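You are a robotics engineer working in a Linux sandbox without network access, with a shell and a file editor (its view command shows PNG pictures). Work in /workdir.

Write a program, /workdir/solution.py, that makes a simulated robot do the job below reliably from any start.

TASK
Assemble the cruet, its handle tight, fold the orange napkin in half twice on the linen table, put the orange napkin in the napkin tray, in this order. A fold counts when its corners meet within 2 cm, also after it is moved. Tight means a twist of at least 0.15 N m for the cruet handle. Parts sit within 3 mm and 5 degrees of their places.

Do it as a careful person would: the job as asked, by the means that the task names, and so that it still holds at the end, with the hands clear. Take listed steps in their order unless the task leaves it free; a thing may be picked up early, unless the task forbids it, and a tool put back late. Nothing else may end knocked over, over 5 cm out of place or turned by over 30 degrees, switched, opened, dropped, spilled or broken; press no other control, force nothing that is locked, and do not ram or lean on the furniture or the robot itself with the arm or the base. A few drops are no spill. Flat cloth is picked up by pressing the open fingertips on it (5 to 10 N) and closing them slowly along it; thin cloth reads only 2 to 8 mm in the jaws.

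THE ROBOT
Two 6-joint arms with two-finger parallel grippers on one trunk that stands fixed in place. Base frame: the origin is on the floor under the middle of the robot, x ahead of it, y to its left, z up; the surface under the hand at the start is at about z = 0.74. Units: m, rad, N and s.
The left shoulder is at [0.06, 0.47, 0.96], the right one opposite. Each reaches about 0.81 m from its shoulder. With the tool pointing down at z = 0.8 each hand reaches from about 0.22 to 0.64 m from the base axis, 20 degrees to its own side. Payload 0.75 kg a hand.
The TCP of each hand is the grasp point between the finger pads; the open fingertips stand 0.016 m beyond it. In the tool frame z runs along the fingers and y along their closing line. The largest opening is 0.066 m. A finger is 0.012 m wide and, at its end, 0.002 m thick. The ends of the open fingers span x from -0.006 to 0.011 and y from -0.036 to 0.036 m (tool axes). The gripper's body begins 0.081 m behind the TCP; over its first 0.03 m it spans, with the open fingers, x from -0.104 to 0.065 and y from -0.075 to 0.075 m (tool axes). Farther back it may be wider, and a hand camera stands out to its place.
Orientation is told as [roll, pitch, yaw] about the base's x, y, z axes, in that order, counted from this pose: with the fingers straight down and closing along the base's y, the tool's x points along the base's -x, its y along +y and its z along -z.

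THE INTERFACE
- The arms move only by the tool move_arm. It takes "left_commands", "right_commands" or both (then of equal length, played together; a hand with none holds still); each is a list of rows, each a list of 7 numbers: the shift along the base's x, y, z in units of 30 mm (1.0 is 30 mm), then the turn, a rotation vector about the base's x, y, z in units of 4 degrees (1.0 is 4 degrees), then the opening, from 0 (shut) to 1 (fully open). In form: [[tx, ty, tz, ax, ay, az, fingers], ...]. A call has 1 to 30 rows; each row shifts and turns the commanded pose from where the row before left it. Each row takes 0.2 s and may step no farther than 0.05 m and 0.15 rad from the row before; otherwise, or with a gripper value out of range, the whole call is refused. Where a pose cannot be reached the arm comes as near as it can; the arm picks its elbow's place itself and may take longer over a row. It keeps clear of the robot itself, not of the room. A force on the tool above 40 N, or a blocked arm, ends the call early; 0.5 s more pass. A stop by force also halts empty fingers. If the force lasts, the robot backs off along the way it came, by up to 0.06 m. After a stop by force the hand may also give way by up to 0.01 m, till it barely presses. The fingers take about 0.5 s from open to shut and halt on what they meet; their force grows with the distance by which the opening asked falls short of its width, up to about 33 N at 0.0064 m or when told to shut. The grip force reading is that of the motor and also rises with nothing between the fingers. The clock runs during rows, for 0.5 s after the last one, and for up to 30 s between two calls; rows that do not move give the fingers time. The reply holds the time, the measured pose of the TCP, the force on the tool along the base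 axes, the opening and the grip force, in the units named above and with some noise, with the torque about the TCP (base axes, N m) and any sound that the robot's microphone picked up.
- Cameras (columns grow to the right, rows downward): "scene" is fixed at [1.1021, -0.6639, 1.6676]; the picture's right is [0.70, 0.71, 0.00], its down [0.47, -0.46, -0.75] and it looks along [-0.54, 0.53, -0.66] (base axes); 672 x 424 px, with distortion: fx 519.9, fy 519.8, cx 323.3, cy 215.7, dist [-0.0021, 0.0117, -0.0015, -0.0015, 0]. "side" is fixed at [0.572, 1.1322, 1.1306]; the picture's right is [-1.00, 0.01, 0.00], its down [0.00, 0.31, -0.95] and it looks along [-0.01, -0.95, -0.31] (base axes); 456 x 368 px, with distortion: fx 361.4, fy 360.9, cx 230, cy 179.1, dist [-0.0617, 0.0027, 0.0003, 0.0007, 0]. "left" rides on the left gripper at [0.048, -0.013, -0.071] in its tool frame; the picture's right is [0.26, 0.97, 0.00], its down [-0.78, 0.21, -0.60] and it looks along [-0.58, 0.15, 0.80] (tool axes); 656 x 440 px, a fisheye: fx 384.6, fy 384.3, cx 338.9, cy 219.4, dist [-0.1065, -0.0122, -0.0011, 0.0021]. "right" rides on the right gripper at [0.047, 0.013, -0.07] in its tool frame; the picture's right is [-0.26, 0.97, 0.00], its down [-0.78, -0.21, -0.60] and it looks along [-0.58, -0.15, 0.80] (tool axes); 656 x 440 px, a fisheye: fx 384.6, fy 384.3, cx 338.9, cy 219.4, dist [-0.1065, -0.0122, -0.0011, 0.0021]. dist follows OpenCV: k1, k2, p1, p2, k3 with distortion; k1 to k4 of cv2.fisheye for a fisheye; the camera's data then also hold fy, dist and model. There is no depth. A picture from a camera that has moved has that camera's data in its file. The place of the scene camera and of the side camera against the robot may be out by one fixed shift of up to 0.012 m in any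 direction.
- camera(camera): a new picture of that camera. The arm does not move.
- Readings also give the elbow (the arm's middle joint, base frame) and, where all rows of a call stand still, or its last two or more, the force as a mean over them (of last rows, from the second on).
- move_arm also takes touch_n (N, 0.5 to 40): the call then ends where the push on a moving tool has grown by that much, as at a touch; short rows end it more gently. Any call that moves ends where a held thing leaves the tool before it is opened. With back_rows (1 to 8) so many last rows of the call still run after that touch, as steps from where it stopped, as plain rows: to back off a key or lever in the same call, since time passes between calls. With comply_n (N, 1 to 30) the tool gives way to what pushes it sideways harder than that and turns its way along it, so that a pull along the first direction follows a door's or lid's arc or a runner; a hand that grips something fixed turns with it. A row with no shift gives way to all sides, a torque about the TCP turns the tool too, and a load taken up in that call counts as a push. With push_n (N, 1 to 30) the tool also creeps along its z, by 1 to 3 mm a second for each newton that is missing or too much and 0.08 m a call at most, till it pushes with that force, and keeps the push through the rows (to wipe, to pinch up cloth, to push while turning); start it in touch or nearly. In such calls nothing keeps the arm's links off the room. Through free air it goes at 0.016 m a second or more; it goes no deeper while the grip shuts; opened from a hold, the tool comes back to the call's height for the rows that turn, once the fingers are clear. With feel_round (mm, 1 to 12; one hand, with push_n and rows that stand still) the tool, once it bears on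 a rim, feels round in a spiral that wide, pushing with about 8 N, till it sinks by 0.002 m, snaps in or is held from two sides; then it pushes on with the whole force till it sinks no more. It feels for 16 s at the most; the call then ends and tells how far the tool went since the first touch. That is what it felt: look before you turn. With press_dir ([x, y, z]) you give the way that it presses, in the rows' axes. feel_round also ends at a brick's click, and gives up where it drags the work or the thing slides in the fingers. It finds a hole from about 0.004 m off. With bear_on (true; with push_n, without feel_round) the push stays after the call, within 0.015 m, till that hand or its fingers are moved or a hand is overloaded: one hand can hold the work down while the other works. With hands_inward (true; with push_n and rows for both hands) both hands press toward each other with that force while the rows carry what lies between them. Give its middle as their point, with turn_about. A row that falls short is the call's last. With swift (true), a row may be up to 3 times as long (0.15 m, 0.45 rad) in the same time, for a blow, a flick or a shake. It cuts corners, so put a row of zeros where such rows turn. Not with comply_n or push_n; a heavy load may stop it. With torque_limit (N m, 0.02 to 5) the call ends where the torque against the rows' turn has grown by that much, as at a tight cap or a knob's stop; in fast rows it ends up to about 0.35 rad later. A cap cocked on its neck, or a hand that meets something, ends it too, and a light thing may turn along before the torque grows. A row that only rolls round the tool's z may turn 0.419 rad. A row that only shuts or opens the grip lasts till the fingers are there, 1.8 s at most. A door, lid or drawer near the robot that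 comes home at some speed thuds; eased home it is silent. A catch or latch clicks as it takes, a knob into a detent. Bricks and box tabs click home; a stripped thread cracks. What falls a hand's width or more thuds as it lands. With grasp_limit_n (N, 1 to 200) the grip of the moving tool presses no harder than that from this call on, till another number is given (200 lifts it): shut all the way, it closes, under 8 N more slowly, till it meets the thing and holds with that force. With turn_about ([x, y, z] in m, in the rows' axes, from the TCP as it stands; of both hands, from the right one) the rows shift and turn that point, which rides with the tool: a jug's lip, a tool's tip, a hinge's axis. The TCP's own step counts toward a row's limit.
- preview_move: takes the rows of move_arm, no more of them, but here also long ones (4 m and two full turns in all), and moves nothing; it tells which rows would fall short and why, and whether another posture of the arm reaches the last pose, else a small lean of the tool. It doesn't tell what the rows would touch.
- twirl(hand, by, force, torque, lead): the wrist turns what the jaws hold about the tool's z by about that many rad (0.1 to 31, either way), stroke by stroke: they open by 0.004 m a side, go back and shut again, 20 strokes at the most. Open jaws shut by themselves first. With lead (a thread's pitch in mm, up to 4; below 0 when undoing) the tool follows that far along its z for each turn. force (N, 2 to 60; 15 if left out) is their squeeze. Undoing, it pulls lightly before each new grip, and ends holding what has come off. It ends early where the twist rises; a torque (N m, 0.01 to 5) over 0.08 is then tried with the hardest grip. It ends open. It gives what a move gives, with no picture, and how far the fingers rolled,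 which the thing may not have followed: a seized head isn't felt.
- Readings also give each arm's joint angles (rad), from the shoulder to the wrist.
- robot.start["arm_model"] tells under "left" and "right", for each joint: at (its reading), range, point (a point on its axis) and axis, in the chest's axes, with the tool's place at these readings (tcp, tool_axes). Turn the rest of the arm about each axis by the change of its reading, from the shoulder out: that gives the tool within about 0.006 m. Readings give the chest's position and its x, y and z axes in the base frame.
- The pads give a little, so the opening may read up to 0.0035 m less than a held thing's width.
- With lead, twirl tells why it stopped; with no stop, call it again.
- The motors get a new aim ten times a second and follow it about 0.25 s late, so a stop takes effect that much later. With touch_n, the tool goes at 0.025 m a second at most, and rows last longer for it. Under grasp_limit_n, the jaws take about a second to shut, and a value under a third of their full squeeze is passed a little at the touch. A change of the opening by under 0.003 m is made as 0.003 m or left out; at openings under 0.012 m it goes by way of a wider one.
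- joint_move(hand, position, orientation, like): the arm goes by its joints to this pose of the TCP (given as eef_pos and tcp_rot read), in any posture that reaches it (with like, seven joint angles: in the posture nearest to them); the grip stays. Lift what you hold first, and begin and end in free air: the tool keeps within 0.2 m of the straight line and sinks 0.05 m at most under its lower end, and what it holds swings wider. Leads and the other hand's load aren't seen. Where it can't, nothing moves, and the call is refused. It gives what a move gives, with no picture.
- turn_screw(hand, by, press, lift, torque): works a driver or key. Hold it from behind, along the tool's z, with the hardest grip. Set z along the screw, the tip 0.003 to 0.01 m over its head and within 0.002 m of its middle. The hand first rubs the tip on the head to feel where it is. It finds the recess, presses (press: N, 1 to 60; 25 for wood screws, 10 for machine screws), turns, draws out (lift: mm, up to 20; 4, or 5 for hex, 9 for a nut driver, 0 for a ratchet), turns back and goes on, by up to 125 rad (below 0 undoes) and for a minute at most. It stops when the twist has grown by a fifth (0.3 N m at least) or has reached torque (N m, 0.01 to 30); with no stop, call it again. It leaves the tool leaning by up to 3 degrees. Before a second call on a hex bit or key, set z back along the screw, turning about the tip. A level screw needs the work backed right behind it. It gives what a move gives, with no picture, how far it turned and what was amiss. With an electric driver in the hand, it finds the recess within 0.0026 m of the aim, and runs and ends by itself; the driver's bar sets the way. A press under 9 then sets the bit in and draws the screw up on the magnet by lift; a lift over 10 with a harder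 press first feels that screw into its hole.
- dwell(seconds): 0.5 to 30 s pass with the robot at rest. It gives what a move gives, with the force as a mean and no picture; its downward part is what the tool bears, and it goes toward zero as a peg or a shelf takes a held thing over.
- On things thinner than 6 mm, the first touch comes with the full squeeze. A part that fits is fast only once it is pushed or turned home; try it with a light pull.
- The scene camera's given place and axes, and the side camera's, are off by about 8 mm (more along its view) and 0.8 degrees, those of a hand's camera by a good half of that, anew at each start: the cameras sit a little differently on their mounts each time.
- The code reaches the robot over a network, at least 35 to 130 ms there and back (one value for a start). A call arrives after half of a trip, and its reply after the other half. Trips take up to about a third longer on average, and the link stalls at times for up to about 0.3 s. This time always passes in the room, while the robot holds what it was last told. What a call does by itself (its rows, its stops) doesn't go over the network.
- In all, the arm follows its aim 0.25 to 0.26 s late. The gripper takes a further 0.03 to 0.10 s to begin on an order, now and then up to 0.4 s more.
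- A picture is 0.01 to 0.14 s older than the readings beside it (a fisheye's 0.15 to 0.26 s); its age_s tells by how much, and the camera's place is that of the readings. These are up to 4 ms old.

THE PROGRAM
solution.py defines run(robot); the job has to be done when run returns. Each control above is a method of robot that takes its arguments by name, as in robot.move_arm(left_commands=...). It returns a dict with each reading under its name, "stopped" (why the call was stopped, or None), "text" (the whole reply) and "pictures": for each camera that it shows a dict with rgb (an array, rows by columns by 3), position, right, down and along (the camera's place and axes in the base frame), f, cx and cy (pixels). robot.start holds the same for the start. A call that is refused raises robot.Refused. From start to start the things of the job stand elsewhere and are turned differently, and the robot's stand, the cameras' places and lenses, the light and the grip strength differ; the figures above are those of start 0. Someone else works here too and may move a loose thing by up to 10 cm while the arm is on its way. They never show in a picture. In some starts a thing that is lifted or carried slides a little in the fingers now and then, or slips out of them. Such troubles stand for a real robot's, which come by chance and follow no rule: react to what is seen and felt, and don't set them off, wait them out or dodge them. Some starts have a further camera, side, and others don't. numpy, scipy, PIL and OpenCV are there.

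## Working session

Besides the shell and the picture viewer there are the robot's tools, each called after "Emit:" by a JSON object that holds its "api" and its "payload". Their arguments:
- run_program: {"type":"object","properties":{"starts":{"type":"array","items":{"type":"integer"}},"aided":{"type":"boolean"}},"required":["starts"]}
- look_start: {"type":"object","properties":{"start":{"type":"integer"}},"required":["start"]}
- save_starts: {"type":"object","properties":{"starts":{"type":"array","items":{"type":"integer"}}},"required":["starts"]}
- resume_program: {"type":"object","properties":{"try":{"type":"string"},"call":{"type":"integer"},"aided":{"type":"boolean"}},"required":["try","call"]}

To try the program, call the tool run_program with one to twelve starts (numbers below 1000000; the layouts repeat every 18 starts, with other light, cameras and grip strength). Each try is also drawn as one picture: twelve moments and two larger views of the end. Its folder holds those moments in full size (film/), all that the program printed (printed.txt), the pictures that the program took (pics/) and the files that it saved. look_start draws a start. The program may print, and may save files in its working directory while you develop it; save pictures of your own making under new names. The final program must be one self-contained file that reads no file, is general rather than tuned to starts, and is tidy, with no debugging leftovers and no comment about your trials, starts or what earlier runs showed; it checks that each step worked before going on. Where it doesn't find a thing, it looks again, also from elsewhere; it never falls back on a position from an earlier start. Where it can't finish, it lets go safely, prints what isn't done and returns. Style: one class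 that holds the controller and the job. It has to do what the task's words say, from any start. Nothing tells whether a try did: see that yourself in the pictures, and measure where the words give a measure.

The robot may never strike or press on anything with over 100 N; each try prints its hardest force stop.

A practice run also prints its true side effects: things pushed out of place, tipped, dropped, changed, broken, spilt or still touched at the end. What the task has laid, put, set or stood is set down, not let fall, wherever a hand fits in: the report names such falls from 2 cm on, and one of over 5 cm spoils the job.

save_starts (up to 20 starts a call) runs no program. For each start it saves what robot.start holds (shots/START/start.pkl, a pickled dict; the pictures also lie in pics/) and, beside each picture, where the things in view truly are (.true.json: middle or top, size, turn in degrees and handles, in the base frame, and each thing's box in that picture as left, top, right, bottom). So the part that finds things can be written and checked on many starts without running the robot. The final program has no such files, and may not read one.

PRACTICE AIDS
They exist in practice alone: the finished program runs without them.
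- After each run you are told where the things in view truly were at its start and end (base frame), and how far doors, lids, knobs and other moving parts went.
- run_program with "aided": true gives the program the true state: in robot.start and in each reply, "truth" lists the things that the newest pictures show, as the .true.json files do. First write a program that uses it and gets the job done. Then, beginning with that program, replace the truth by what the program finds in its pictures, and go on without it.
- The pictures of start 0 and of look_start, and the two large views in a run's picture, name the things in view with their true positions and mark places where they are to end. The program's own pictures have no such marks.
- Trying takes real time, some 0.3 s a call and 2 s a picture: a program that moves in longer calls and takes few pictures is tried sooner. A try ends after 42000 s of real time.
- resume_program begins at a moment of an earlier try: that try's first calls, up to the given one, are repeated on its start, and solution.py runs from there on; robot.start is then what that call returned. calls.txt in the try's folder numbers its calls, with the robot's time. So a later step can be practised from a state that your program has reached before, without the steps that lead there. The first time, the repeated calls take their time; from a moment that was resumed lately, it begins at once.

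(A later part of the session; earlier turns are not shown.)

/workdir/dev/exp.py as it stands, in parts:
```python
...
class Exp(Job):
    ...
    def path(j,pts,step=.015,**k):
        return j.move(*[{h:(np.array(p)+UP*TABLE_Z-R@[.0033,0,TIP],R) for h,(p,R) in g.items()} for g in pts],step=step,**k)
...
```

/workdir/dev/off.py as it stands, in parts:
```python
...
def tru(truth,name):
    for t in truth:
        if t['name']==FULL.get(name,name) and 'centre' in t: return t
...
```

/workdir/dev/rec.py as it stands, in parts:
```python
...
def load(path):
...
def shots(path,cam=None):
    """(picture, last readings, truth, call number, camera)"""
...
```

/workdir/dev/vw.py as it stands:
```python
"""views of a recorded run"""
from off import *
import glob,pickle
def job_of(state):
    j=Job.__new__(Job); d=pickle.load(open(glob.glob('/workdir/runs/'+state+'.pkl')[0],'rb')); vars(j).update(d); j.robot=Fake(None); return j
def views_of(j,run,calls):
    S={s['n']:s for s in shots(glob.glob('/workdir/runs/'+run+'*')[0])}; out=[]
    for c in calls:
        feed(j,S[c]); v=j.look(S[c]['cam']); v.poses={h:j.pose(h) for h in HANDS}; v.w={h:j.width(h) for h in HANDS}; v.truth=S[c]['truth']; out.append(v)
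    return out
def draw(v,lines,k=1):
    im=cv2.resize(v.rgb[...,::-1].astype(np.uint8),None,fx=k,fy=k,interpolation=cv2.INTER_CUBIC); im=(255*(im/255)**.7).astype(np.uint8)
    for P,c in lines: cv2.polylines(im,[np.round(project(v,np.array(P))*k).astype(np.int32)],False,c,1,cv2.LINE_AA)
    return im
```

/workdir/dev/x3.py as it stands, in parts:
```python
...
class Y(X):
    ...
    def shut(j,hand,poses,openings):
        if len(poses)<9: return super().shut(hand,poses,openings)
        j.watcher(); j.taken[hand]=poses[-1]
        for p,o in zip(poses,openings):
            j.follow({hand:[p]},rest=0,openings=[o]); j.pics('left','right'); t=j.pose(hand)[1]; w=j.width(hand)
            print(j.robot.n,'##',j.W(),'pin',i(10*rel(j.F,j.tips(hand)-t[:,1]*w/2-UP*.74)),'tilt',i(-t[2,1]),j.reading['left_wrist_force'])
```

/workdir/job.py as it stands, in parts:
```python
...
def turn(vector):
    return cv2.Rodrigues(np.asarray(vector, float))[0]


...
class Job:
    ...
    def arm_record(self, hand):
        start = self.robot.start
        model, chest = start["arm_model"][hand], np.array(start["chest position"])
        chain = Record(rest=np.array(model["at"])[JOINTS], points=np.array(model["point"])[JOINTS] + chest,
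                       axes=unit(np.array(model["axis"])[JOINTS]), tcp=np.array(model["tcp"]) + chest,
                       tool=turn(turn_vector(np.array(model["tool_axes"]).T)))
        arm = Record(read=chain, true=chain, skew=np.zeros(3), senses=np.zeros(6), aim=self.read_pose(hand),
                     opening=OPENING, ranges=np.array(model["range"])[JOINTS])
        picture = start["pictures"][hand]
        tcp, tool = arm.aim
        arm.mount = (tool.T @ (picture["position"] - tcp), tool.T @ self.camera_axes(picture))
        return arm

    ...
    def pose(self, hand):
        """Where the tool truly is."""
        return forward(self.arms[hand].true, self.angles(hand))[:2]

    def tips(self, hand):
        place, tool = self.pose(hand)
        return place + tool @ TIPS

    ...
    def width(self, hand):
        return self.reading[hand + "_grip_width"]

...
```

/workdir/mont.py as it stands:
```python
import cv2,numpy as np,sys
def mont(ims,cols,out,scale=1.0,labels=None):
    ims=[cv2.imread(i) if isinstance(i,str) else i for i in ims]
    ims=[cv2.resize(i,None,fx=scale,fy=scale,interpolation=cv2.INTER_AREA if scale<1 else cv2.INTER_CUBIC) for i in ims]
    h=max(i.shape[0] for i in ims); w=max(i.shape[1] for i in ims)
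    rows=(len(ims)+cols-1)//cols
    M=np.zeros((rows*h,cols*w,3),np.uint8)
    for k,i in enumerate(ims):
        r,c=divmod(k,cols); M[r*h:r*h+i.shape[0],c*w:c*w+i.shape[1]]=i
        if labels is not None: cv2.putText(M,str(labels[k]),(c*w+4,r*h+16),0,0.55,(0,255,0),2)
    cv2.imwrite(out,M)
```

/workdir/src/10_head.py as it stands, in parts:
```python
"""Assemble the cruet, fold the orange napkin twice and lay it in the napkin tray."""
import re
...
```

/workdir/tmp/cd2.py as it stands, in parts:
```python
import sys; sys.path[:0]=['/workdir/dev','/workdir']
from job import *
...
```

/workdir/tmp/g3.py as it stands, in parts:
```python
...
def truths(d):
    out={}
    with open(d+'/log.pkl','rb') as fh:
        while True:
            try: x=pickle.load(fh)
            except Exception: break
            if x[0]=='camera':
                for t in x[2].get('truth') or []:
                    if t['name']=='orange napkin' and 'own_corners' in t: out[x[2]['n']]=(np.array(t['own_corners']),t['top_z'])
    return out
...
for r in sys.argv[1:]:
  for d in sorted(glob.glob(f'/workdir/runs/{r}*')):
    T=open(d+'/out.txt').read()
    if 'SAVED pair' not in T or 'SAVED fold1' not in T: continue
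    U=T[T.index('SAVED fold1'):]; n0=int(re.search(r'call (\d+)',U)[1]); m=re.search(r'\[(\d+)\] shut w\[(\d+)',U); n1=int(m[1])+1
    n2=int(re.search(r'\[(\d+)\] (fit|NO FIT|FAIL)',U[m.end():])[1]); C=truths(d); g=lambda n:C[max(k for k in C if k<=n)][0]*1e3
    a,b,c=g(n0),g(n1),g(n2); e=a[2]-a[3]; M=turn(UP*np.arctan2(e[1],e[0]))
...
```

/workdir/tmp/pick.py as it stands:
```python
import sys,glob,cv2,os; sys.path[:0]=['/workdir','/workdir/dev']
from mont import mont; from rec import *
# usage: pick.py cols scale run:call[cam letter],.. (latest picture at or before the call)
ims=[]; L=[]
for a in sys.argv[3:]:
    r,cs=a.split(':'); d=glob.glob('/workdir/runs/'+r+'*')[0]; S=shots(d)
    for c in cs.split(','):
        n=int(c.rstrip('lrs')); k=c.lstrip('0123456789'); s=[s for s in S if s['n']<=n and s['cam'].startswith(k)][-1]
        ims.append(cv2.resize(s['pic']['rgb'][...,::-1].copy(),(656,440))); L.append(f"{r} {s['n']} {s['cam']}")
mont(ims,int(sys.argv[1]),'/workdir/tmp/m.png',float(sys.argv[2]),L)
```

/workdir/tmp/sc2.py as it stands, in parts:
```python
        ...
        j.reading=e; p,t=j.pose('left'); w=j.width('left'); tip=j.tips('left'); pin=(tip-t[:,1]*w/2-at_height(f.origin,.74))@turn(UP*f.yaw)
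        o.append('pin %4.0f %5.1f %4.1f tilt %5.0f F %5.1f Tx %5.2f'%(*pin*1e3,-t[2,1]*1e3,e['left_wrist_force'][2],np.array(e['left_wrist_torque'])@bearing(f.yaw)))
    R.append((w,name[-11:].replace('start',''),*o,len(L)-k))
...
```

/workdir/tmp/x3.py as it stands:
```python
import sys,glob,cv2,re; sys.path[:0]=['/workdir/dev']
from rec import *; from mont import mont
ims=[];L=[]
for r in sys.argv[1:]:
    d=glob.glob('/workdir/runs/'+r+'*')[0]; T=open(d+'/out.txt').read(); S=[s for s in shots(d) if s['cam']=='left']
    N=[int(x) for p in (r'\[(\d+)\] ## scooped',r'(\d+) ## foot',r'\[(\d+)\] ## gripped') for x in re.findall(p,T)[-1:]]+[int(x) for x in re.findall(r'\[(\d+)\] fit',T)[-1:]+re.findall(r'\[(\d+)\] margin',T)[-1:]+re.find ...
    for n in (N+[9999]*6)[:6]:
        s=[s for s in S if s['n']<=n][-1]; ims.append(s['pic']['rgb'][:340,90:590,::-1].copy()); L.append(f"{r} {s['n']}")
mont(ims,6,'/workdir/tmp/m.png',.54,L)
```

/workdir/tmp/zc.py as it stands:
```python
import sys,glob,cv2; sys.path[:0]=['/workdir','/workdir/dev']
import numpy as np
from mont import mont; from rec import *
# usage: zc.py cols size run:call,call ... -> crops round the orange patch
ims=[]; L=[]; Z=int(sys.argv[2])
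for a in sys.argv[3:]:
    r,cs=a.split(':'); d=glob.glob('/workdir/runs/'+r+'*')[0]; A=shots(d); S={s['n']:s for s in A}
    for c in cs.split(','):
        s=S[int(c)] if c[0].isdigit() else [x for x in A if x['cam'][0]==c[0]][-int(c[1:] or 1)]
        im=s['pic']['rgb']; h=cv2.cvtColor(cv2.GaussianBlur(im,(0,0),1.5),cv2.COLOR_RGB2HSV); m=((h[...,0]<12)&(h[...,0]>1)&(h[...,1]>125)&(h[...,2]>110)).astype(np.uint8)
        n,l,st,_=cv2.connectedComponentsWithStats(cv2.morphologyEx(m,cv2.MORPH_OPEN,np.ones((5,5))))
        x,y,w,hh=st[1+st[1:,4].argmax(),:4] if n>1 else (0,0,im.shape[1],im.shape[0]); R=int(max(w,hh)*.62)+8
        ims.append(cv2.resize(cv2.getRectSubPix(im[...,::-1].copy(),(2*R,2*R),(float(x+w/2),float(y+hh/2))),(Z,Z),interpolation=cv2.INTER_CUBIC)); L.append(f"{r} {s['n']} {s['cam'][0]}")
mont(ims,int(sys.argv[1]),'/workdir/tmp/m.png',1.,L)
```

```bash
cd /workdir && rm -f tmp/m.png; A=""; for s in 67 72 75 68 70 66; do n=$(sed -n '/SAVED fold1/,$p' runs/208_start$s/out.txt | grep "fit\|FIT" | sed -n 2p | sed 's/\].*//; s/\[//'); A="$A 208_start$s:$((n-2)),$n"; done; python3 tmp/pick.py 4 0.62 $A
```

```text
(no output)
```

View /workdir/tmp/m.png

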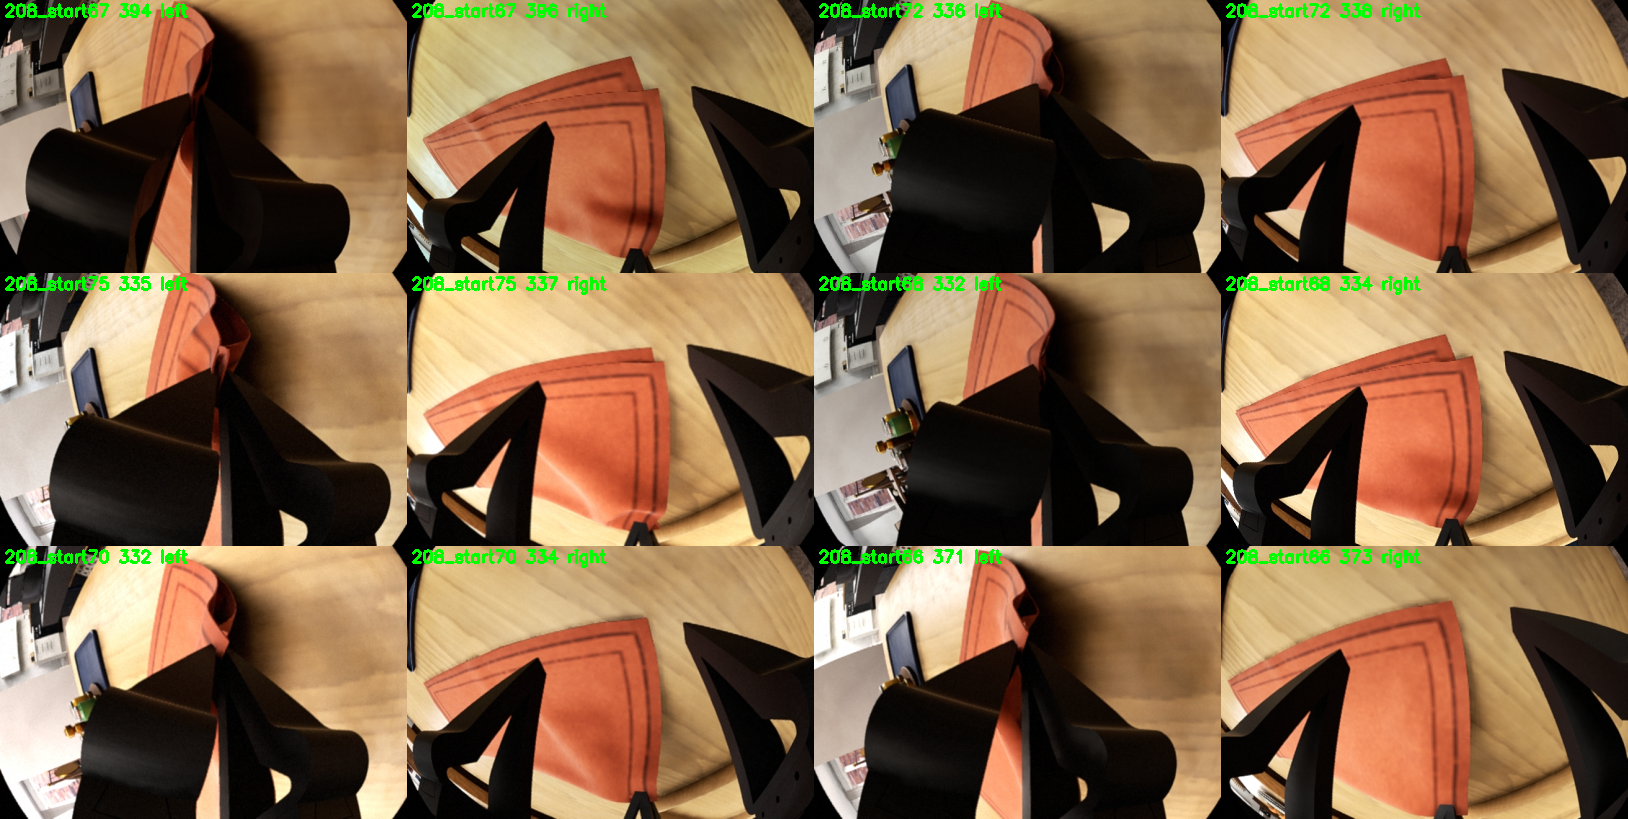

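```bash
cd /workdir && cat > tmp/g4.py <<'E'
import sys; sys.path[:0]=['/workdir/dev','/workdir']
from vw import *
import re
f=lambda v,p=0:' '.join(f'{x:{4+p}.{p}f}' for x in v)
def log(d):
    out={}
    with open(d+'/log.pkl','rb') as fh:
        while True:
            try: x=pickle.load(fh)
            except Exception: break
            if x[0] not in('note','start'): x[2].pop('pictures',None); out[x[2]['n']]=x
    return out
rows=[]
for r in sys.argv[1:]:
  for d in sorted(glob.glob(f'/workdir/runs/{r}*')):
    T=open(d+'/out.txt').read()
    if 'SAVED pair' not in T or 'SAVED fold1' not in T: continue
    U=T[T.index('SAVED fold1'):]; n0=int(re.search(r'call (\d+)',U)[1]); m=re.search(r'\[(\d+)\] shut w\[(\d+)',U); n1=int(m[1])
    n2=int(re.search(r'\[(\d+)\] (fit|NO FIT|FAIL)',U[m.end():])[1]); L=log(d); j=job_of(d[14:]+'/fold1')
    def nap(n):
        for k in range(n,0,-1):
            t=L[k][0]=='camera' and tru(L[k][2].get('truth') or [],'orange napkin')
            if t: return t
    a,b,c=[np.array(nap(n)['own_corners'])*1e3 for n in (n0,n1+1,n2)]; e=a[2]-a[3]; M=turn(UP*np.arctan2(e[1],e[0]))
    k=n1
    while L[k][1]['left_commands'][0][6]<.5: k-=1
    out=[]
    for n in (k-1,n1):
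        j.reading=R=L[n][2]; p=(j.tips('left')*1e3-a[3])@M; t=j.pose('left')[1]; y=t[:,1]*np.sign(t[:,1]@M[:,1])
        out.append((p-[0,j.width('left')*500,0],y[2]*1e3,np.array(R['left_wrist_force'])@M,R['t'],(np.array(R['left_wrist_torque'])@M)[0],(t[:,2]@M)[0]))
    A,B=out; bad=((c[0]-c[3])@M)[1]-((a[0]-a[3])@M)[1]
    rows.append((bad,' '.join([d[-11:-8]+d[-2:],f(((a[0]-a[3])@M)[:2]),f'|{m[2]:>4} bad {bad:3.0f} d0',f(((b[0]-a[0])@M)[1:2]),'| pin',f(A[0],1),'moved',f(B[0]-A[0],1),'tilt',f([A[1],B[1]]),f'lean {A[5]:.2f} F',f(A[2]),f(B[2]),f'{B[3]-A[3]:.1f}s','stop'*(k<n1)])))
for b,l in sorted(rows): print(l)
E
python3 tmp/g4.py 186 189 200 204 207 208
```

```text
20454  -56    1 |  64 bad  -0 d0   -8 | pin -75.5  33.6  -1.1 moved   8.9  -1.3   0.3 tilt  -11  -47 lean 0.01 F   -4    0    7  -11    2    6 3.5s 
20456   -2   -0 |  64 bad   0 d0    0 | pin  15.9 145.2   1.0 moved   2.2  -0.3   0.3 tilt  -17  -52 lean 0.00 F   -2    1    8  -11    4    9 3.5s 
18632    1   -2 |  65 bad   1 d0   -3 | pin  15.0 133.9   0.6 moved   0.7  -3.2   0.4 tilt  -12  -54 lean 0.00 F   -3    2    8  -11    3    6 3.4s 
20762    2   -1 |  63 bad   1 d0   -5 | pin  17.9 135.9  -2.5 moved  -0.8  -1.4   0.2 tilt  -14  -51 lean 0.01 F    2   -2    6  -10    4    6 3.4s 
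20870    2   -2 |  61 bad   1 d0    3 | pin  16.7 138.2   0.8 moved   0.7  -1.5   0.4 tilt  -10  -46 lean 0.00 F   -8    2    7  -12    2    7 3.4s 
20450    4   -3 |  74 bad   1 d0    2 | pin  20.2 136.6   1.0 moved   2.8  -1.9   0.4 tilt  -13  -51 lean 0.01 F  -10    2    8   -1    2    6 3.4s 
20866   -2   -3 |  36 bad   1 d0    1 | pin  13.3 137.2   1.1 moved   1.0   1.6   0.5 tilt  -12  -47 lean 0.01 F  -12    1    8  -10    3    8 3.4s 
18945    4    1 |  22 bad   1 d0    3 | pin  12.7 139.9   0.0 moved   1.4   1.8   0.3 tilt  -15  -44 lean -0.00 F   -2    1    7  -14    5    8 3.4s 
18944    3   -1 |  55 bad   1 d0   -1 | pin  16.5 138.8  -0.9 moved   0.2   0.7   0.2 tilt  -12  -48 lean 0.00 F   -5    0    8  -13    5    6 3.5s 
18638    2   -3 |  33 bad   1 d0    4 | pin  14.2 148.5   0.9 moved   0.7   1.1  -0.0 tilt  -11  -50 lean 0.01 F   -7    1    5  -13    4    7 3.5s 
18946    4   -1 |  64 bad   1 d0   -2 | pin  17.9 140.3  -0.8 moved   1.5  -1.3   0.5 tilt  -14  -50 lean 0.00 F   -4    0    9  -11    4    7 3.4s 
20049    1   -4 |  43 bad   2 d0    2 | pin  18.9 138.2  -0.5 moved   1.0  -0.4   0.6 tilt  -13  -51 lean 0.00 F   -4   -1   10   -5    2    5 3.4s 
20452    2   -4 |  45 bad   2 d0    1 | pin  15.2 136.1  -0.1 moved   1.7  -0.2   0.5 tilt   -9  -48 lean -0.00 F   -7    1   10   -6    3    5 3.4s 
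20457   -2   -1 |  65 bad   2 d0    2 | pin  15.6 134.4  -0.5 moved   0.6  -0.3   0.4 tilt  -15  -50 lean 0.01 F  -12    0    9   -9    4    6 3.4s 
18639    0   -2 |  61 bad   2 d0    0 | pin  16.9 131.9  -0.7 moved   1.4  -0.5   0.4 tilt  -13  -48 lean -0.00 F   -7    1    9  -11    4    6 3.4s 
18940    3   -5 |  59 bad   2 d0    1 | pin  18.2 137.5   0.9 moved   0.2  -0.9   0.0 tilt  -10  -50 lean 0.01 F  -12    1    6  -11    4    6 3.4s 
20764   -0   -3 |  61 bad   2 d0   -2 | pin  15.7 139.8  -0.2 moved  -0.2  -2.9   0.6 tilt  -17  -49 lean 0.00 F  -11    3    7  -12    4    4 3.3s 
20876    4   -1 |  39 bad   3 d0    0 | pin  17.3 137.2  -0.2 moved   0.6   1.2   0.5 tilt  -15  -53 lean -0.00 F   -2    1    7  -12    5    6 3.4s 
18636    1   -5 |  19 bad   3 d0   -5 | pin  11.5 133.8  -2.3 moved  -1.3  -2.4   0.5 tilt  -16  -55 lean -0.00 F   -8    1    9  -11    3    6 3.5s 
18933    7  -11 |  89 bad   3 d0   -2 | pin  10.0 131.7   0.8 moved   1.8  -2.6   0.8 tilt  -16  -52 lean -0.00 F   -4   -0    9  -10    5    6 3.4s 
20052    5   -6 |  21 bad   4 d0    4 | pin  14.6 135.0   1.1 moved   2.2   2.1   0.6 tilt  -11  -46 lean 0.00 F   -2   -2    8   -9    3    8 3.4s 
18943    7   -8 |  84 bad   4 d0    2 | pin  15.3 127.3  -0.7 moved   2.0  -0.6   0.4 tilt  -15  -48 lean 0.00 F   -4    1    9  -13    5    8 3.4s 
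20873    2   -4 |  37 bad   4 d0   -3 | pin  13.2 133.5  -0.2 moved  -0.5  -0.3   0.8 tilt  -17  -48 lean -0.00 F   -7    2    9  -12    4    7 3.4s 
18637    6   -8 |  78 bad   5 d0   -1 | pin  10.9 131.7   1.2 moved   0.8  -1.8   0.4 tilt  -16  -49 lean 0.01 F  -10    3    6  -14    5    6 3.5s 
20047    4   -7 |  19 bad   5 d0    4 | pin  13.4 133.7  -0.3 moved   1.0   1.1   0.3 tilt  -12  -47 lean 0.00 F   -1    0    8   -8    3    7 3.4s 
20865    3   -5 |  19 bad   5 d0    1 | pin  13.0 131.4   1.4 moved   1.6   0.6   0.2 tilt   -8  -52 lean 0.01 F  -12    0    8   -3    2    5 3.4s 
20048    4   -5 |  21 bad   6 d0   -1 | pin  11.8 135.7   0.6 moved   1.1   0.0   0.1 tilt  -14  -51 lean -0.00 F   -6    1    7  -11    3    6 3.4s 
20761    2   -5 |  78 bad   6 d0    4 | pin  16.6 134.7  -0.7 moved   0.1  -1.1   0.1 tilt  -12  -44 lean 0.00 F   -2    2    9  -11    4    7 3.4s 
20871    2   -5 |  73 bad   6 d0    7 | pin  17.8 135.9   0.3 moved   0.9   0.3   0.2 tilt  -12  -48 lean 0.00 F  -13    1    8   -9    3    7 3.4s 
20874    2    1 |  56 bad   6 d0    4 | pin  16.3 145.0   1.2 moved   1.2   0.0   0.5 tilt  -12  -50 lean 0.00 F   -6    1    8  -12    5    6 3.4s 
20869    2   -5 |  38 bad   8 d0    0 | pin  13.0 139.6  -0.3 moved   1.0   1.0   0.2 tilt  -16  -56 lean 0.00 F   -5    1    8   -9    3    7 3.3s 
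18631    7   -6 |  90 bad   8 d0   -1 | pin  16.8 135.5   0.8 moved   1.5  -2.0   0.7 tilt  -16  -50 lean 0.00 F   -4    2    9   -6    3    7 3.4s 
20760    4   -6 |  22 bad   9 d0    3 | pin  13.3 136.7  -0.5 moved   1.5   1.7   0.6 tilt  -16  -50 lean -0.00 F  -11    0   11  -13    4    6 3.3s 
18941    8   -5 |  85 bad  10 d0   -0 | pin  15.7 136.6   0.0 moved   0.3  -4.0   0.5 tilt  -15  -54 lean 0.01 F  -12    2    8  -13    4    7 3.4s 
18635    5   -8 |  21 bad  11 d0   14 | pin  17.7 128.9   2.5 moved   3.4   3.4   0.5 tilt  -16  -49 lean 0.01 F  -13    2   10  -11    4    8 3.4s 
20054    2   -6 |  20 bad  11 d0   13 | pin  12.8 132.0  -0.7 moved   1.7   1.0   0.6 tilt  -14  -49 lean 0.00 F   -3    1    9  -11    4    7 3.4s 
20875    2   -2 |  32 bad  14 d0   15 | pin  16.6 135.0  -0.2 moved   0.6   0.3   0.6 tilt  -16  -47 lean 0.00 F   -2   -1    8  -11    4    6 3.3s 
20053    5   -6 |  83 bad  14 d0    9 | pin  18.7 135.8   1.7 moved   1.8  -1.7   0.2 tilt  -12  -51 lean 0.01 F  -13    1    9  -12    4    7 3.4s 
18942    6   -8 |  85 bad  15 d0    1 | pin  14.9 131.4   0.4 moved  -0.4  -2.3   0.2 tilt  -12  -49 lean -0.00 F    1    0    6  -13    3    6 3.3s 
20872   -2   -2 |  73 bad  15 d0    0 | pin  11.1 136.8  -0.8 moved  -0.1  -2.7   0.3 tilt  -10  -47 lean 0.00 F   -6    1    9   -8    4    5 3.4s 
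20051    3    1 |  31 bad  18 d0   17 | pin  16.3 140.8  -0.0 moved   0.9   0.8   0.5 tilt  -15  -51 lean 0.00 F   -1   -0    8   -9    3    6 3.3s 
20868   -3    1 |  24 bad  18 d0   15 | pin  16.2 137.8   0.5 moved   1.2   1.7   0.5 tilt  -14  -47 lean -0.00 F   -4    1    7  -10    4    7 3.4s 
20755    5   -7 |  81 bad  20 d0   12 | pin  12.8 133.4   1.8 moved   2.2  -0.9   2.7 tilt  -13  -52 lean 0.01 F  -13    2    7  -11    4   10 3.4s 
20758    3   -4 |  65 bad  22 d0    2 | pin  12.9 134.2  -0.1 moved   1.8  -0.3   0.7 tilt  -15  -52 lean 0.00 F   -3    1    7  -11    3    7 3.4s 
20867   -1    2 |  23 bad  25 d0   26 | pin  18.3 137.9  -1.2 moved  -0.0   2.5   0.6 tilt  -14  -48 lean 0.00 F   -4    2    9  -11    3    7 3.4s 
20050    5   -6 |  22 bad  25 d0   17 | pin  16.7 131.9   1.2 moved   0.5   0.8   0.9 tilt  -14  -48 lean 0.01 F   -7    1    7  -10    3    6 3.4s 
20759    2   -5 |  25 bad  26 d0   31 | pin  15.9 135.0   1.9 moved   0.4   1.2   0.3 tilt  -13  -48 lean 0.01 F  -14    2    9  -13    3    7 3.4s 
```

```bash
cd /workdir && rm -f tmp/m.png; A=""; for r in 208_start67 207_start59 200_start50 208_start68 208_start75 200_start51 208_start72 208_start70; do n=$(sed -n '/SAVED fold1/,$p' runs/$r/out.txt | grep "shut" | sed -n 1p | sed 's/\].*//; s/\[//'); A="$A $r:$((n+1))"; done; python3 tmp/zc.py 4 400 $A
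```

```text
(no output)
```

View /workdir/tmp/m.png

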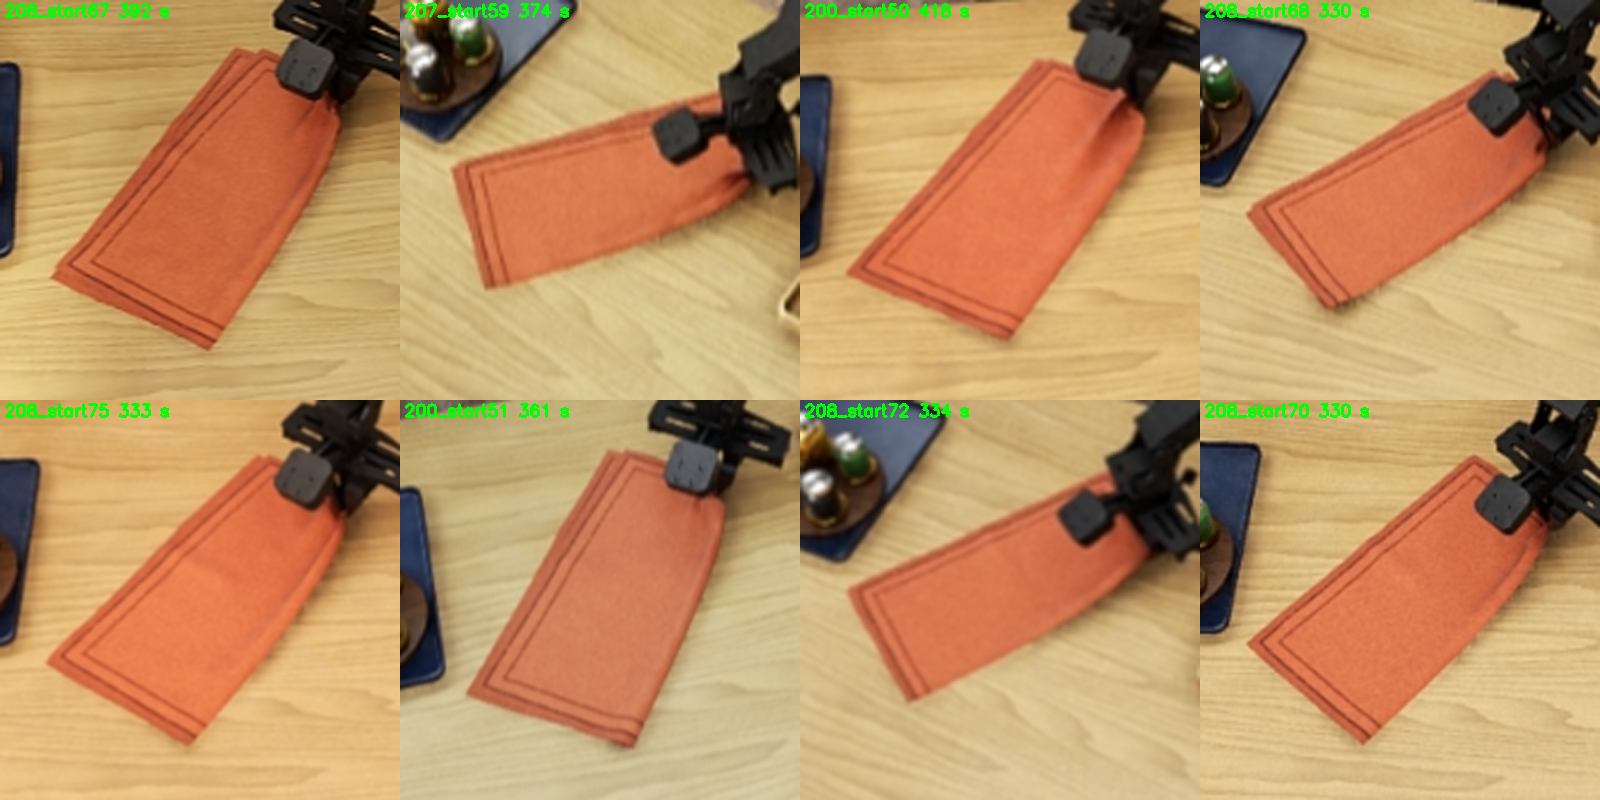

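```bash
cd /workdir && cat dev/x3.py; ls -d runs/17[9]* runs/18[0-5]* runs/16[2-9]*; for r in runs/181* runs/182*; do cat $r/out.txt | cut -c1-160; done
```

```text
from n4 import *
class X(N4):
    jam=1; tries=((.048,(0,.03)),)*4
    def take_pair(j, fold, pair):
        j.frame=fold; j.state('before')
        for depth,tilts in j.tries:
            fold.origin = j.find_corner("left", fold, UNDER_PAIR)
            j.scoop("left", off(fold, 0.017, -depth), fold.yaw, tilts)
            j.pics('left','right'); j.state('scooped')
            if j.width("left")<j.jam: break
            place,tool=j.pose('left')
            j.drop_flaps({'left':(place+.003*UP,tool)},bearing(fold.yaw+np.pi/2),.06)
            j.pics('left','right'); j.state('reopened')
        top, tool = off(fold, 0.023, -0.016 - depth, 0.058), turn(-0.8 * bearing(fold.yaw)) @ pointing_down(fold.yaw)
        j.move({"left": j.holding("left", top, tool)}, step=0.015)
        A=np.arange(0,.16,.002); v=cloth_votes(j.look('left'),np.array([[off(fold,x,-a,.005) for a in A] for x in (.005,.015,.025,.04)]))
        print(j.robot.n,'## foot',i([A[r>0].min(initial=1) for r in v])); j.state('tent')
        pair.origin = j.take_corner("right", pair, top - 0.02 * bearing(fold.yaw), UNDER_FOLD).origin
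        j.pics('left','right'); j.state('gripped')
    def flip_end(j): j.stretch(FAR_END, STRIP, -0.17, 0.09, 0.2, 0.42); j.pics('left','right'); print(j.robot.n,'## span',i(j.span),j.held_at('right'))
    def find_napkin(j,s): return s is QUARTERED or super().find_napkin(s)
class Y(X):
    """scoop in slow motion"""
    def check_unmoved(j,h): pass
    def begin(j):
        j.stage=1; strip=j.find_napkin(HALVED); j.F,j.P=[Record(origin=c,yaw=strip.yaw) for c in strip.corners[:2]]
        j.F.origin=j.find_corner('left',j.F,UNDER_PAIR); j.state('before')
    def watcher(j):
        j.arms['right'].opening=.06
        j.move({'right':j.spade_pose('right',j.P,UNDER_FOLD,-.02,.03,.08,0)},{'right':j.spade_pose('right',j.P,UNDER_FOLD,-.022,.05,.012,0)})
    def shut(j,hand,poses,openings):
        if len(poses)<9: return super().shut(hand,poses,openings)
        j.watcher(); j.taken[hand]=poses[-1]
        for p,o in zip(poses,openings):
            j.follow({hand:[p]},rest=0,openings=[o]); j.pics('left','right'); t=j.pose(hand)[1]; w=j.width(hand)
            print(j.robot.n,'##',j.W(),'pin',i(10*rel(j.F,j.tips(hand)-t[:,1]*w/2-UP*.74)),'tilt',i(-t[2,1]),j.reading['left_wrist_force'])
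runs/162_start28
runs/163_start28
runs/164_start28
runs/165_start28
runs/166_start28
runs/167_start28
runs/168_start28
runs/169_start28
runs/179_start30
runs/180_start27
runs/181_start30
runs/182_start30
runs/183_start27
runs/184_start28
runs/185_start20
[365] found [[400,106],[316,-38],[614,-226],[706,-78]] size [367,181] yaw -0.56 fill 0.96 err [3,2]
[367] fit 1.07 moved [-1,7] 0 true
[368] ## before 0-3[4,-6] 1-2[1,0] z [1,1,1,1] gap 7 top 5
376 ## w[658,602] pin [191,-511,21] tilt 1 [3.5, -1.2, 6.7]
379 ## w[556,602] pin [183,-495,20] tilt 5 [-7.4, 8.9, 4.8]
382 ## w[476,602] pin [194,-500,21] tilt 8 [-4.4, 7.3, 5.7]
385 ## w[396,602] pin [185,-497,19] tilt 15 [-2.1, 5.8, 5.1]
388 ## w[296,602] pin [174,-505,19] tilt 13 [-7.2, 9.9, 4.2]
391 ## w[224,602] pin [183,-502,22] tilt 24 [-7.2, 9.6, 6.1]
394 ## w[160,602] pin [177,-508,19] tilt 24 [-7.8, 9.7, 5.7]
397 ## w[98,602] pin [182,-501,20] tilt 29 [-7.5, 10.3, 6.2]
400 ## w[32,602] pin [185,-514,20] tilt 33 [-7.5, 10.6, 5.7]
[365] found [[400,106],[316,-38],[616,-228],[706,-78]] size [367,182] yaw -0.57 fill 0.96 err [3,3]
[366] ## before 0-3[4,-6] 1-2[1,0] z [1,1,1,1] gap 7 top 5
[368] fit 1.08 moved [-2,6] 50 true
[371] unmoved 0.007 0.99
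[376] shut w[36,402] l 
[380] ## scooped 0-3[2,-3] 1-2[1,0] z [1,1,1,1] gap 4 top 16
382 ## foot [116,104,86,86]
[383] ## tent 0-3[2,-1] 1-2[1,0] z [1,1,1,1] gap 2 top 69
[385] fit 1.13 moved [-9,-6] 0 true 0[5,0] 3[3,1]
[390] margin 23 moved 6 tip [22,23,7] 0[16,3,28] 3[18,1,26]
[392] shut w[36,20] r 0[-6,-3,-30] 3[-3,-3,-26]
[396] ## gripped 0-3[-3,-1] 1-2[1,2] z [33,1,1,30] gap 4 top 69
SAVED pair call 396
[398] drop w[36,20] l  at[15,124,40] [[354,9,1],[352,8,1]]
[405] fit 1.04 moved [-3,0] 50 true
[408] margin 28 moved 0 tip [21,-23,8]
[409] shut w[22,20] l 
418 ## span 133 r 0[-8,-3,-30] 3[-7,-2,-27]
```

```bash
cd /workdir && rm -f tmp/m.png; python3 tmp/pick.py 3 0.8 181_start30:376,382,385,388,391,394,397,400; cat runs/166*/out.txt runs/167*/out.txt | cut -c1-150; grep -c camera runs/166*/calls.txt
```

```text
[312] found [[414,108],[326,-34],[618,-228],[718,-92]] size [370,184] yaw -0.59 fill 0.94 err [7,4]
[314] fit 1.11 moved [2,3] 25 true
[1,-177,2] [-2,-176,1]
dz -10
321 (10, -1, 0.35) w[502,399] [24,-25,7] [1,-177,2] [-2,-176,1]
323 (16, 7, 0.6) w[500,399] [20,-38,19] [1,-177,2] [-2,-176,1]
325 (30, 2, 0.85) w[498,399] [25,-47,21] [1,-177,2] [-2,-176,1]
[328] fit 1.10 moved [0,0] 25 true
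dz -9
335 (10, -1, 0.8) w[500,399] [22,-28,19] [1,-177,2] [-2,-176,1]
337 (16, 7, 0.8) w[500,399] [22,-34,28] [1,-177,2] [-2,-176,1]
339 (30, 2, 0.85) w[500,399] [23,-47,22] [1,-177,2] [-2,-176,1]
[342] fit 1.11 moved [0,0] 25 true
dz -10
351 (12, -1, 0.12) w[503,399] [24,-30,1] [1,-177,2] [-2,-176,1]
353 (20, 8, 0.3) w[500,399] [21,-47,16] [1,-177,1] [-2,-176,1]
355 (30, 2, 0.85) w[500,399] [22,-47,20] [1,-177,2] [-2,-176,1]
[358] fit 1.10 moved [1,-1] 50 true
[312] found [[414,108],[326,-34],[618,-228],[718,-92]] size [370,184] yaw -0.59 fill 0.94 err [7,4]
[314] fit 1.11 moved [2,3] 25 true
[1,-177,2] [-2,-176,1]
323 0.076 0.15 0.02 w[31,399] w[29,399] [26,-94,52] [1,-200,2] [1,-203,1]
[328] fit 0.50 moved [-8,-48] 150 true
341 0.076 0.15 0.02 w[53,399]w[56,399]w[44,399] w[20,399] [28,-93,53] [11,-179,2] [11,-182,1]
[346] fit 0.85 moved [-15,-35] 200 true
355 0.076 0.15 0.02 w[43,399] w[26,399] [26,-94,53] [24,-168,1] [25,-162,1]
[360] fit 0.56 moved [52,-25] 375 true
109
```

View /workdir/tmp/m.png

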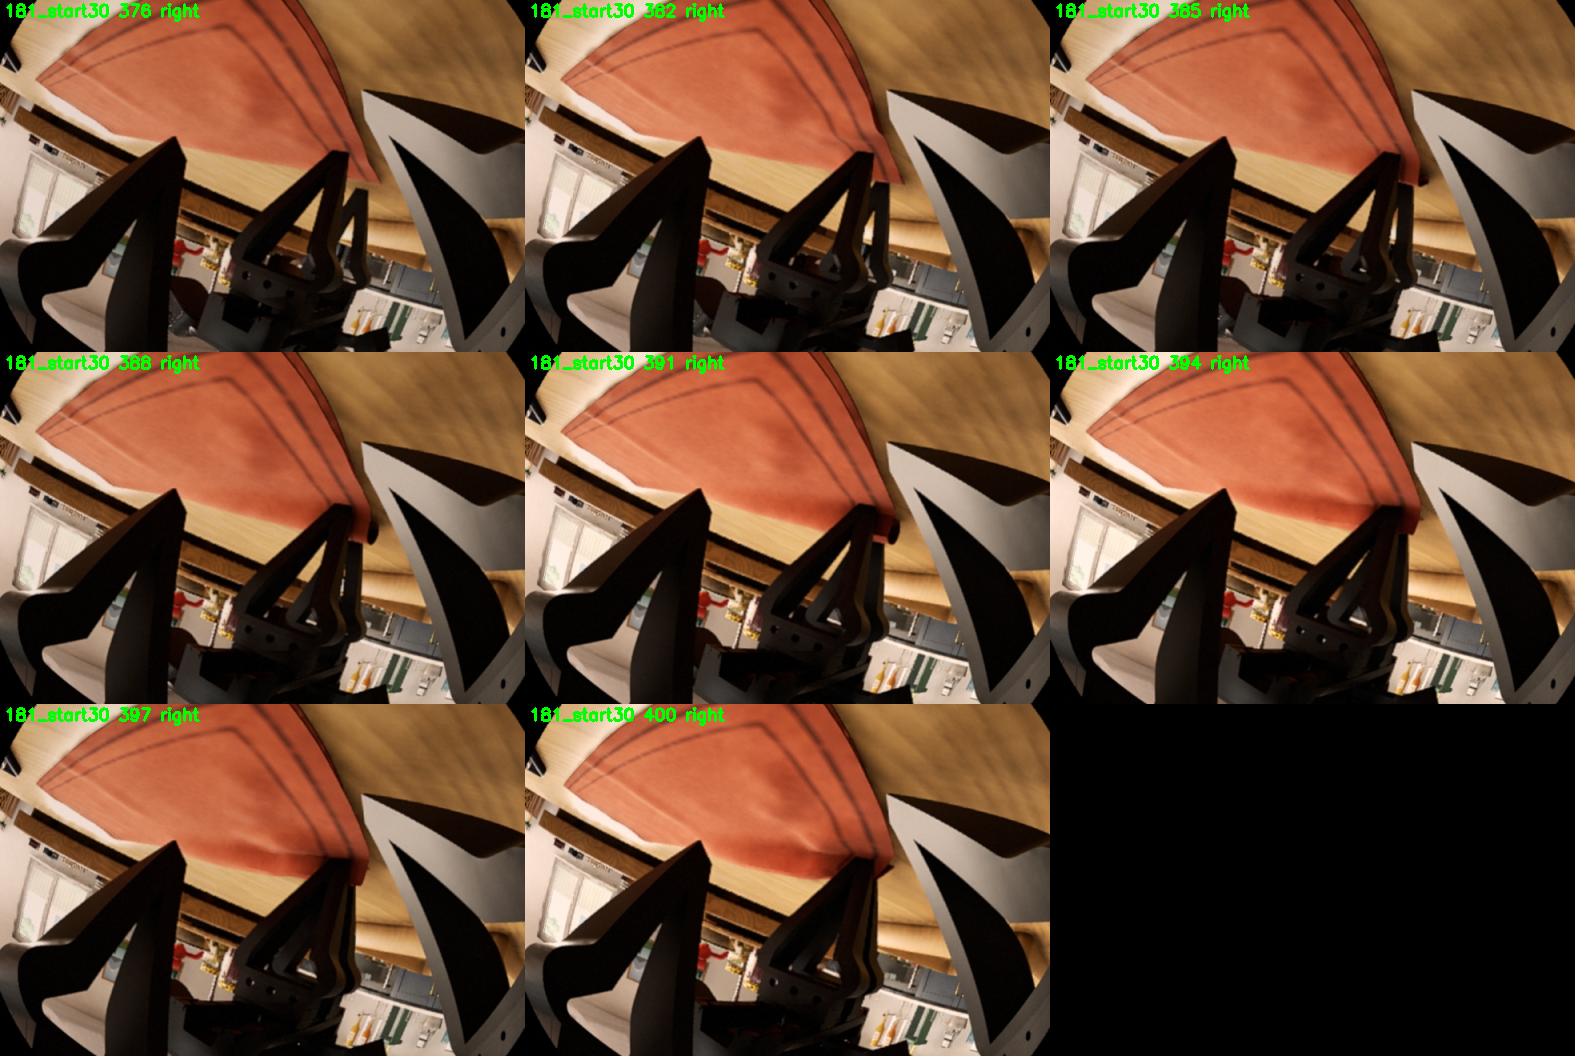

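```bash
cd /workdir && rm -f tmp/m.png; cat > tmp/cr.py <<'E'
import sys,glob,cv2; sys.path[:0]=['/workdir','/workdir/dev']
import numpy as np
from mont import mont; from rec import *
# usage: cr.py cols scale x0,y0,x1,y1 run:call,call ... -> brightened crops
ims=[]; L=[]; x0,y0,x1,y1=map(int,sys.argv[3].split(',')); k=float(sys.argv[2])
for a in sys.argv[4:]:
    r,cs=a.split(':'); d=glob.glob('/workdir/runs/'+r+'*')[0]; A=shots(d); S={s['n']:s for s in A}
    for c in cs.split(','):
        if c[0] in 'lrs':
            lo,hi=map(int,c[1:].split('-')); X=[s for s in A if s['cam'][0]==c[0] and lo<=s['n']<=hi]
        else: X=[S[int(c)]]
        for s in X:
            im=(255*(s['pic']['rgb'][y0:y1,x0:x1,::-1]/255)**.65).astype(np.uint8)
            ims.append(cv2.resize(im,None,fx=k,fy=k,interpolation=cv2.INTER_CUBIC)); L.append(f"{r[:3]}{r[9:]} {s['n']}")
mont(ims,int(sys.argv[1]),'/workdir/tmp/m.png',1.,L)
E
python3 tmp/cr.py 5 1.1 170,20,470,260 181_start30:l374-400 166:l315-360
```

```text
(no output)
```

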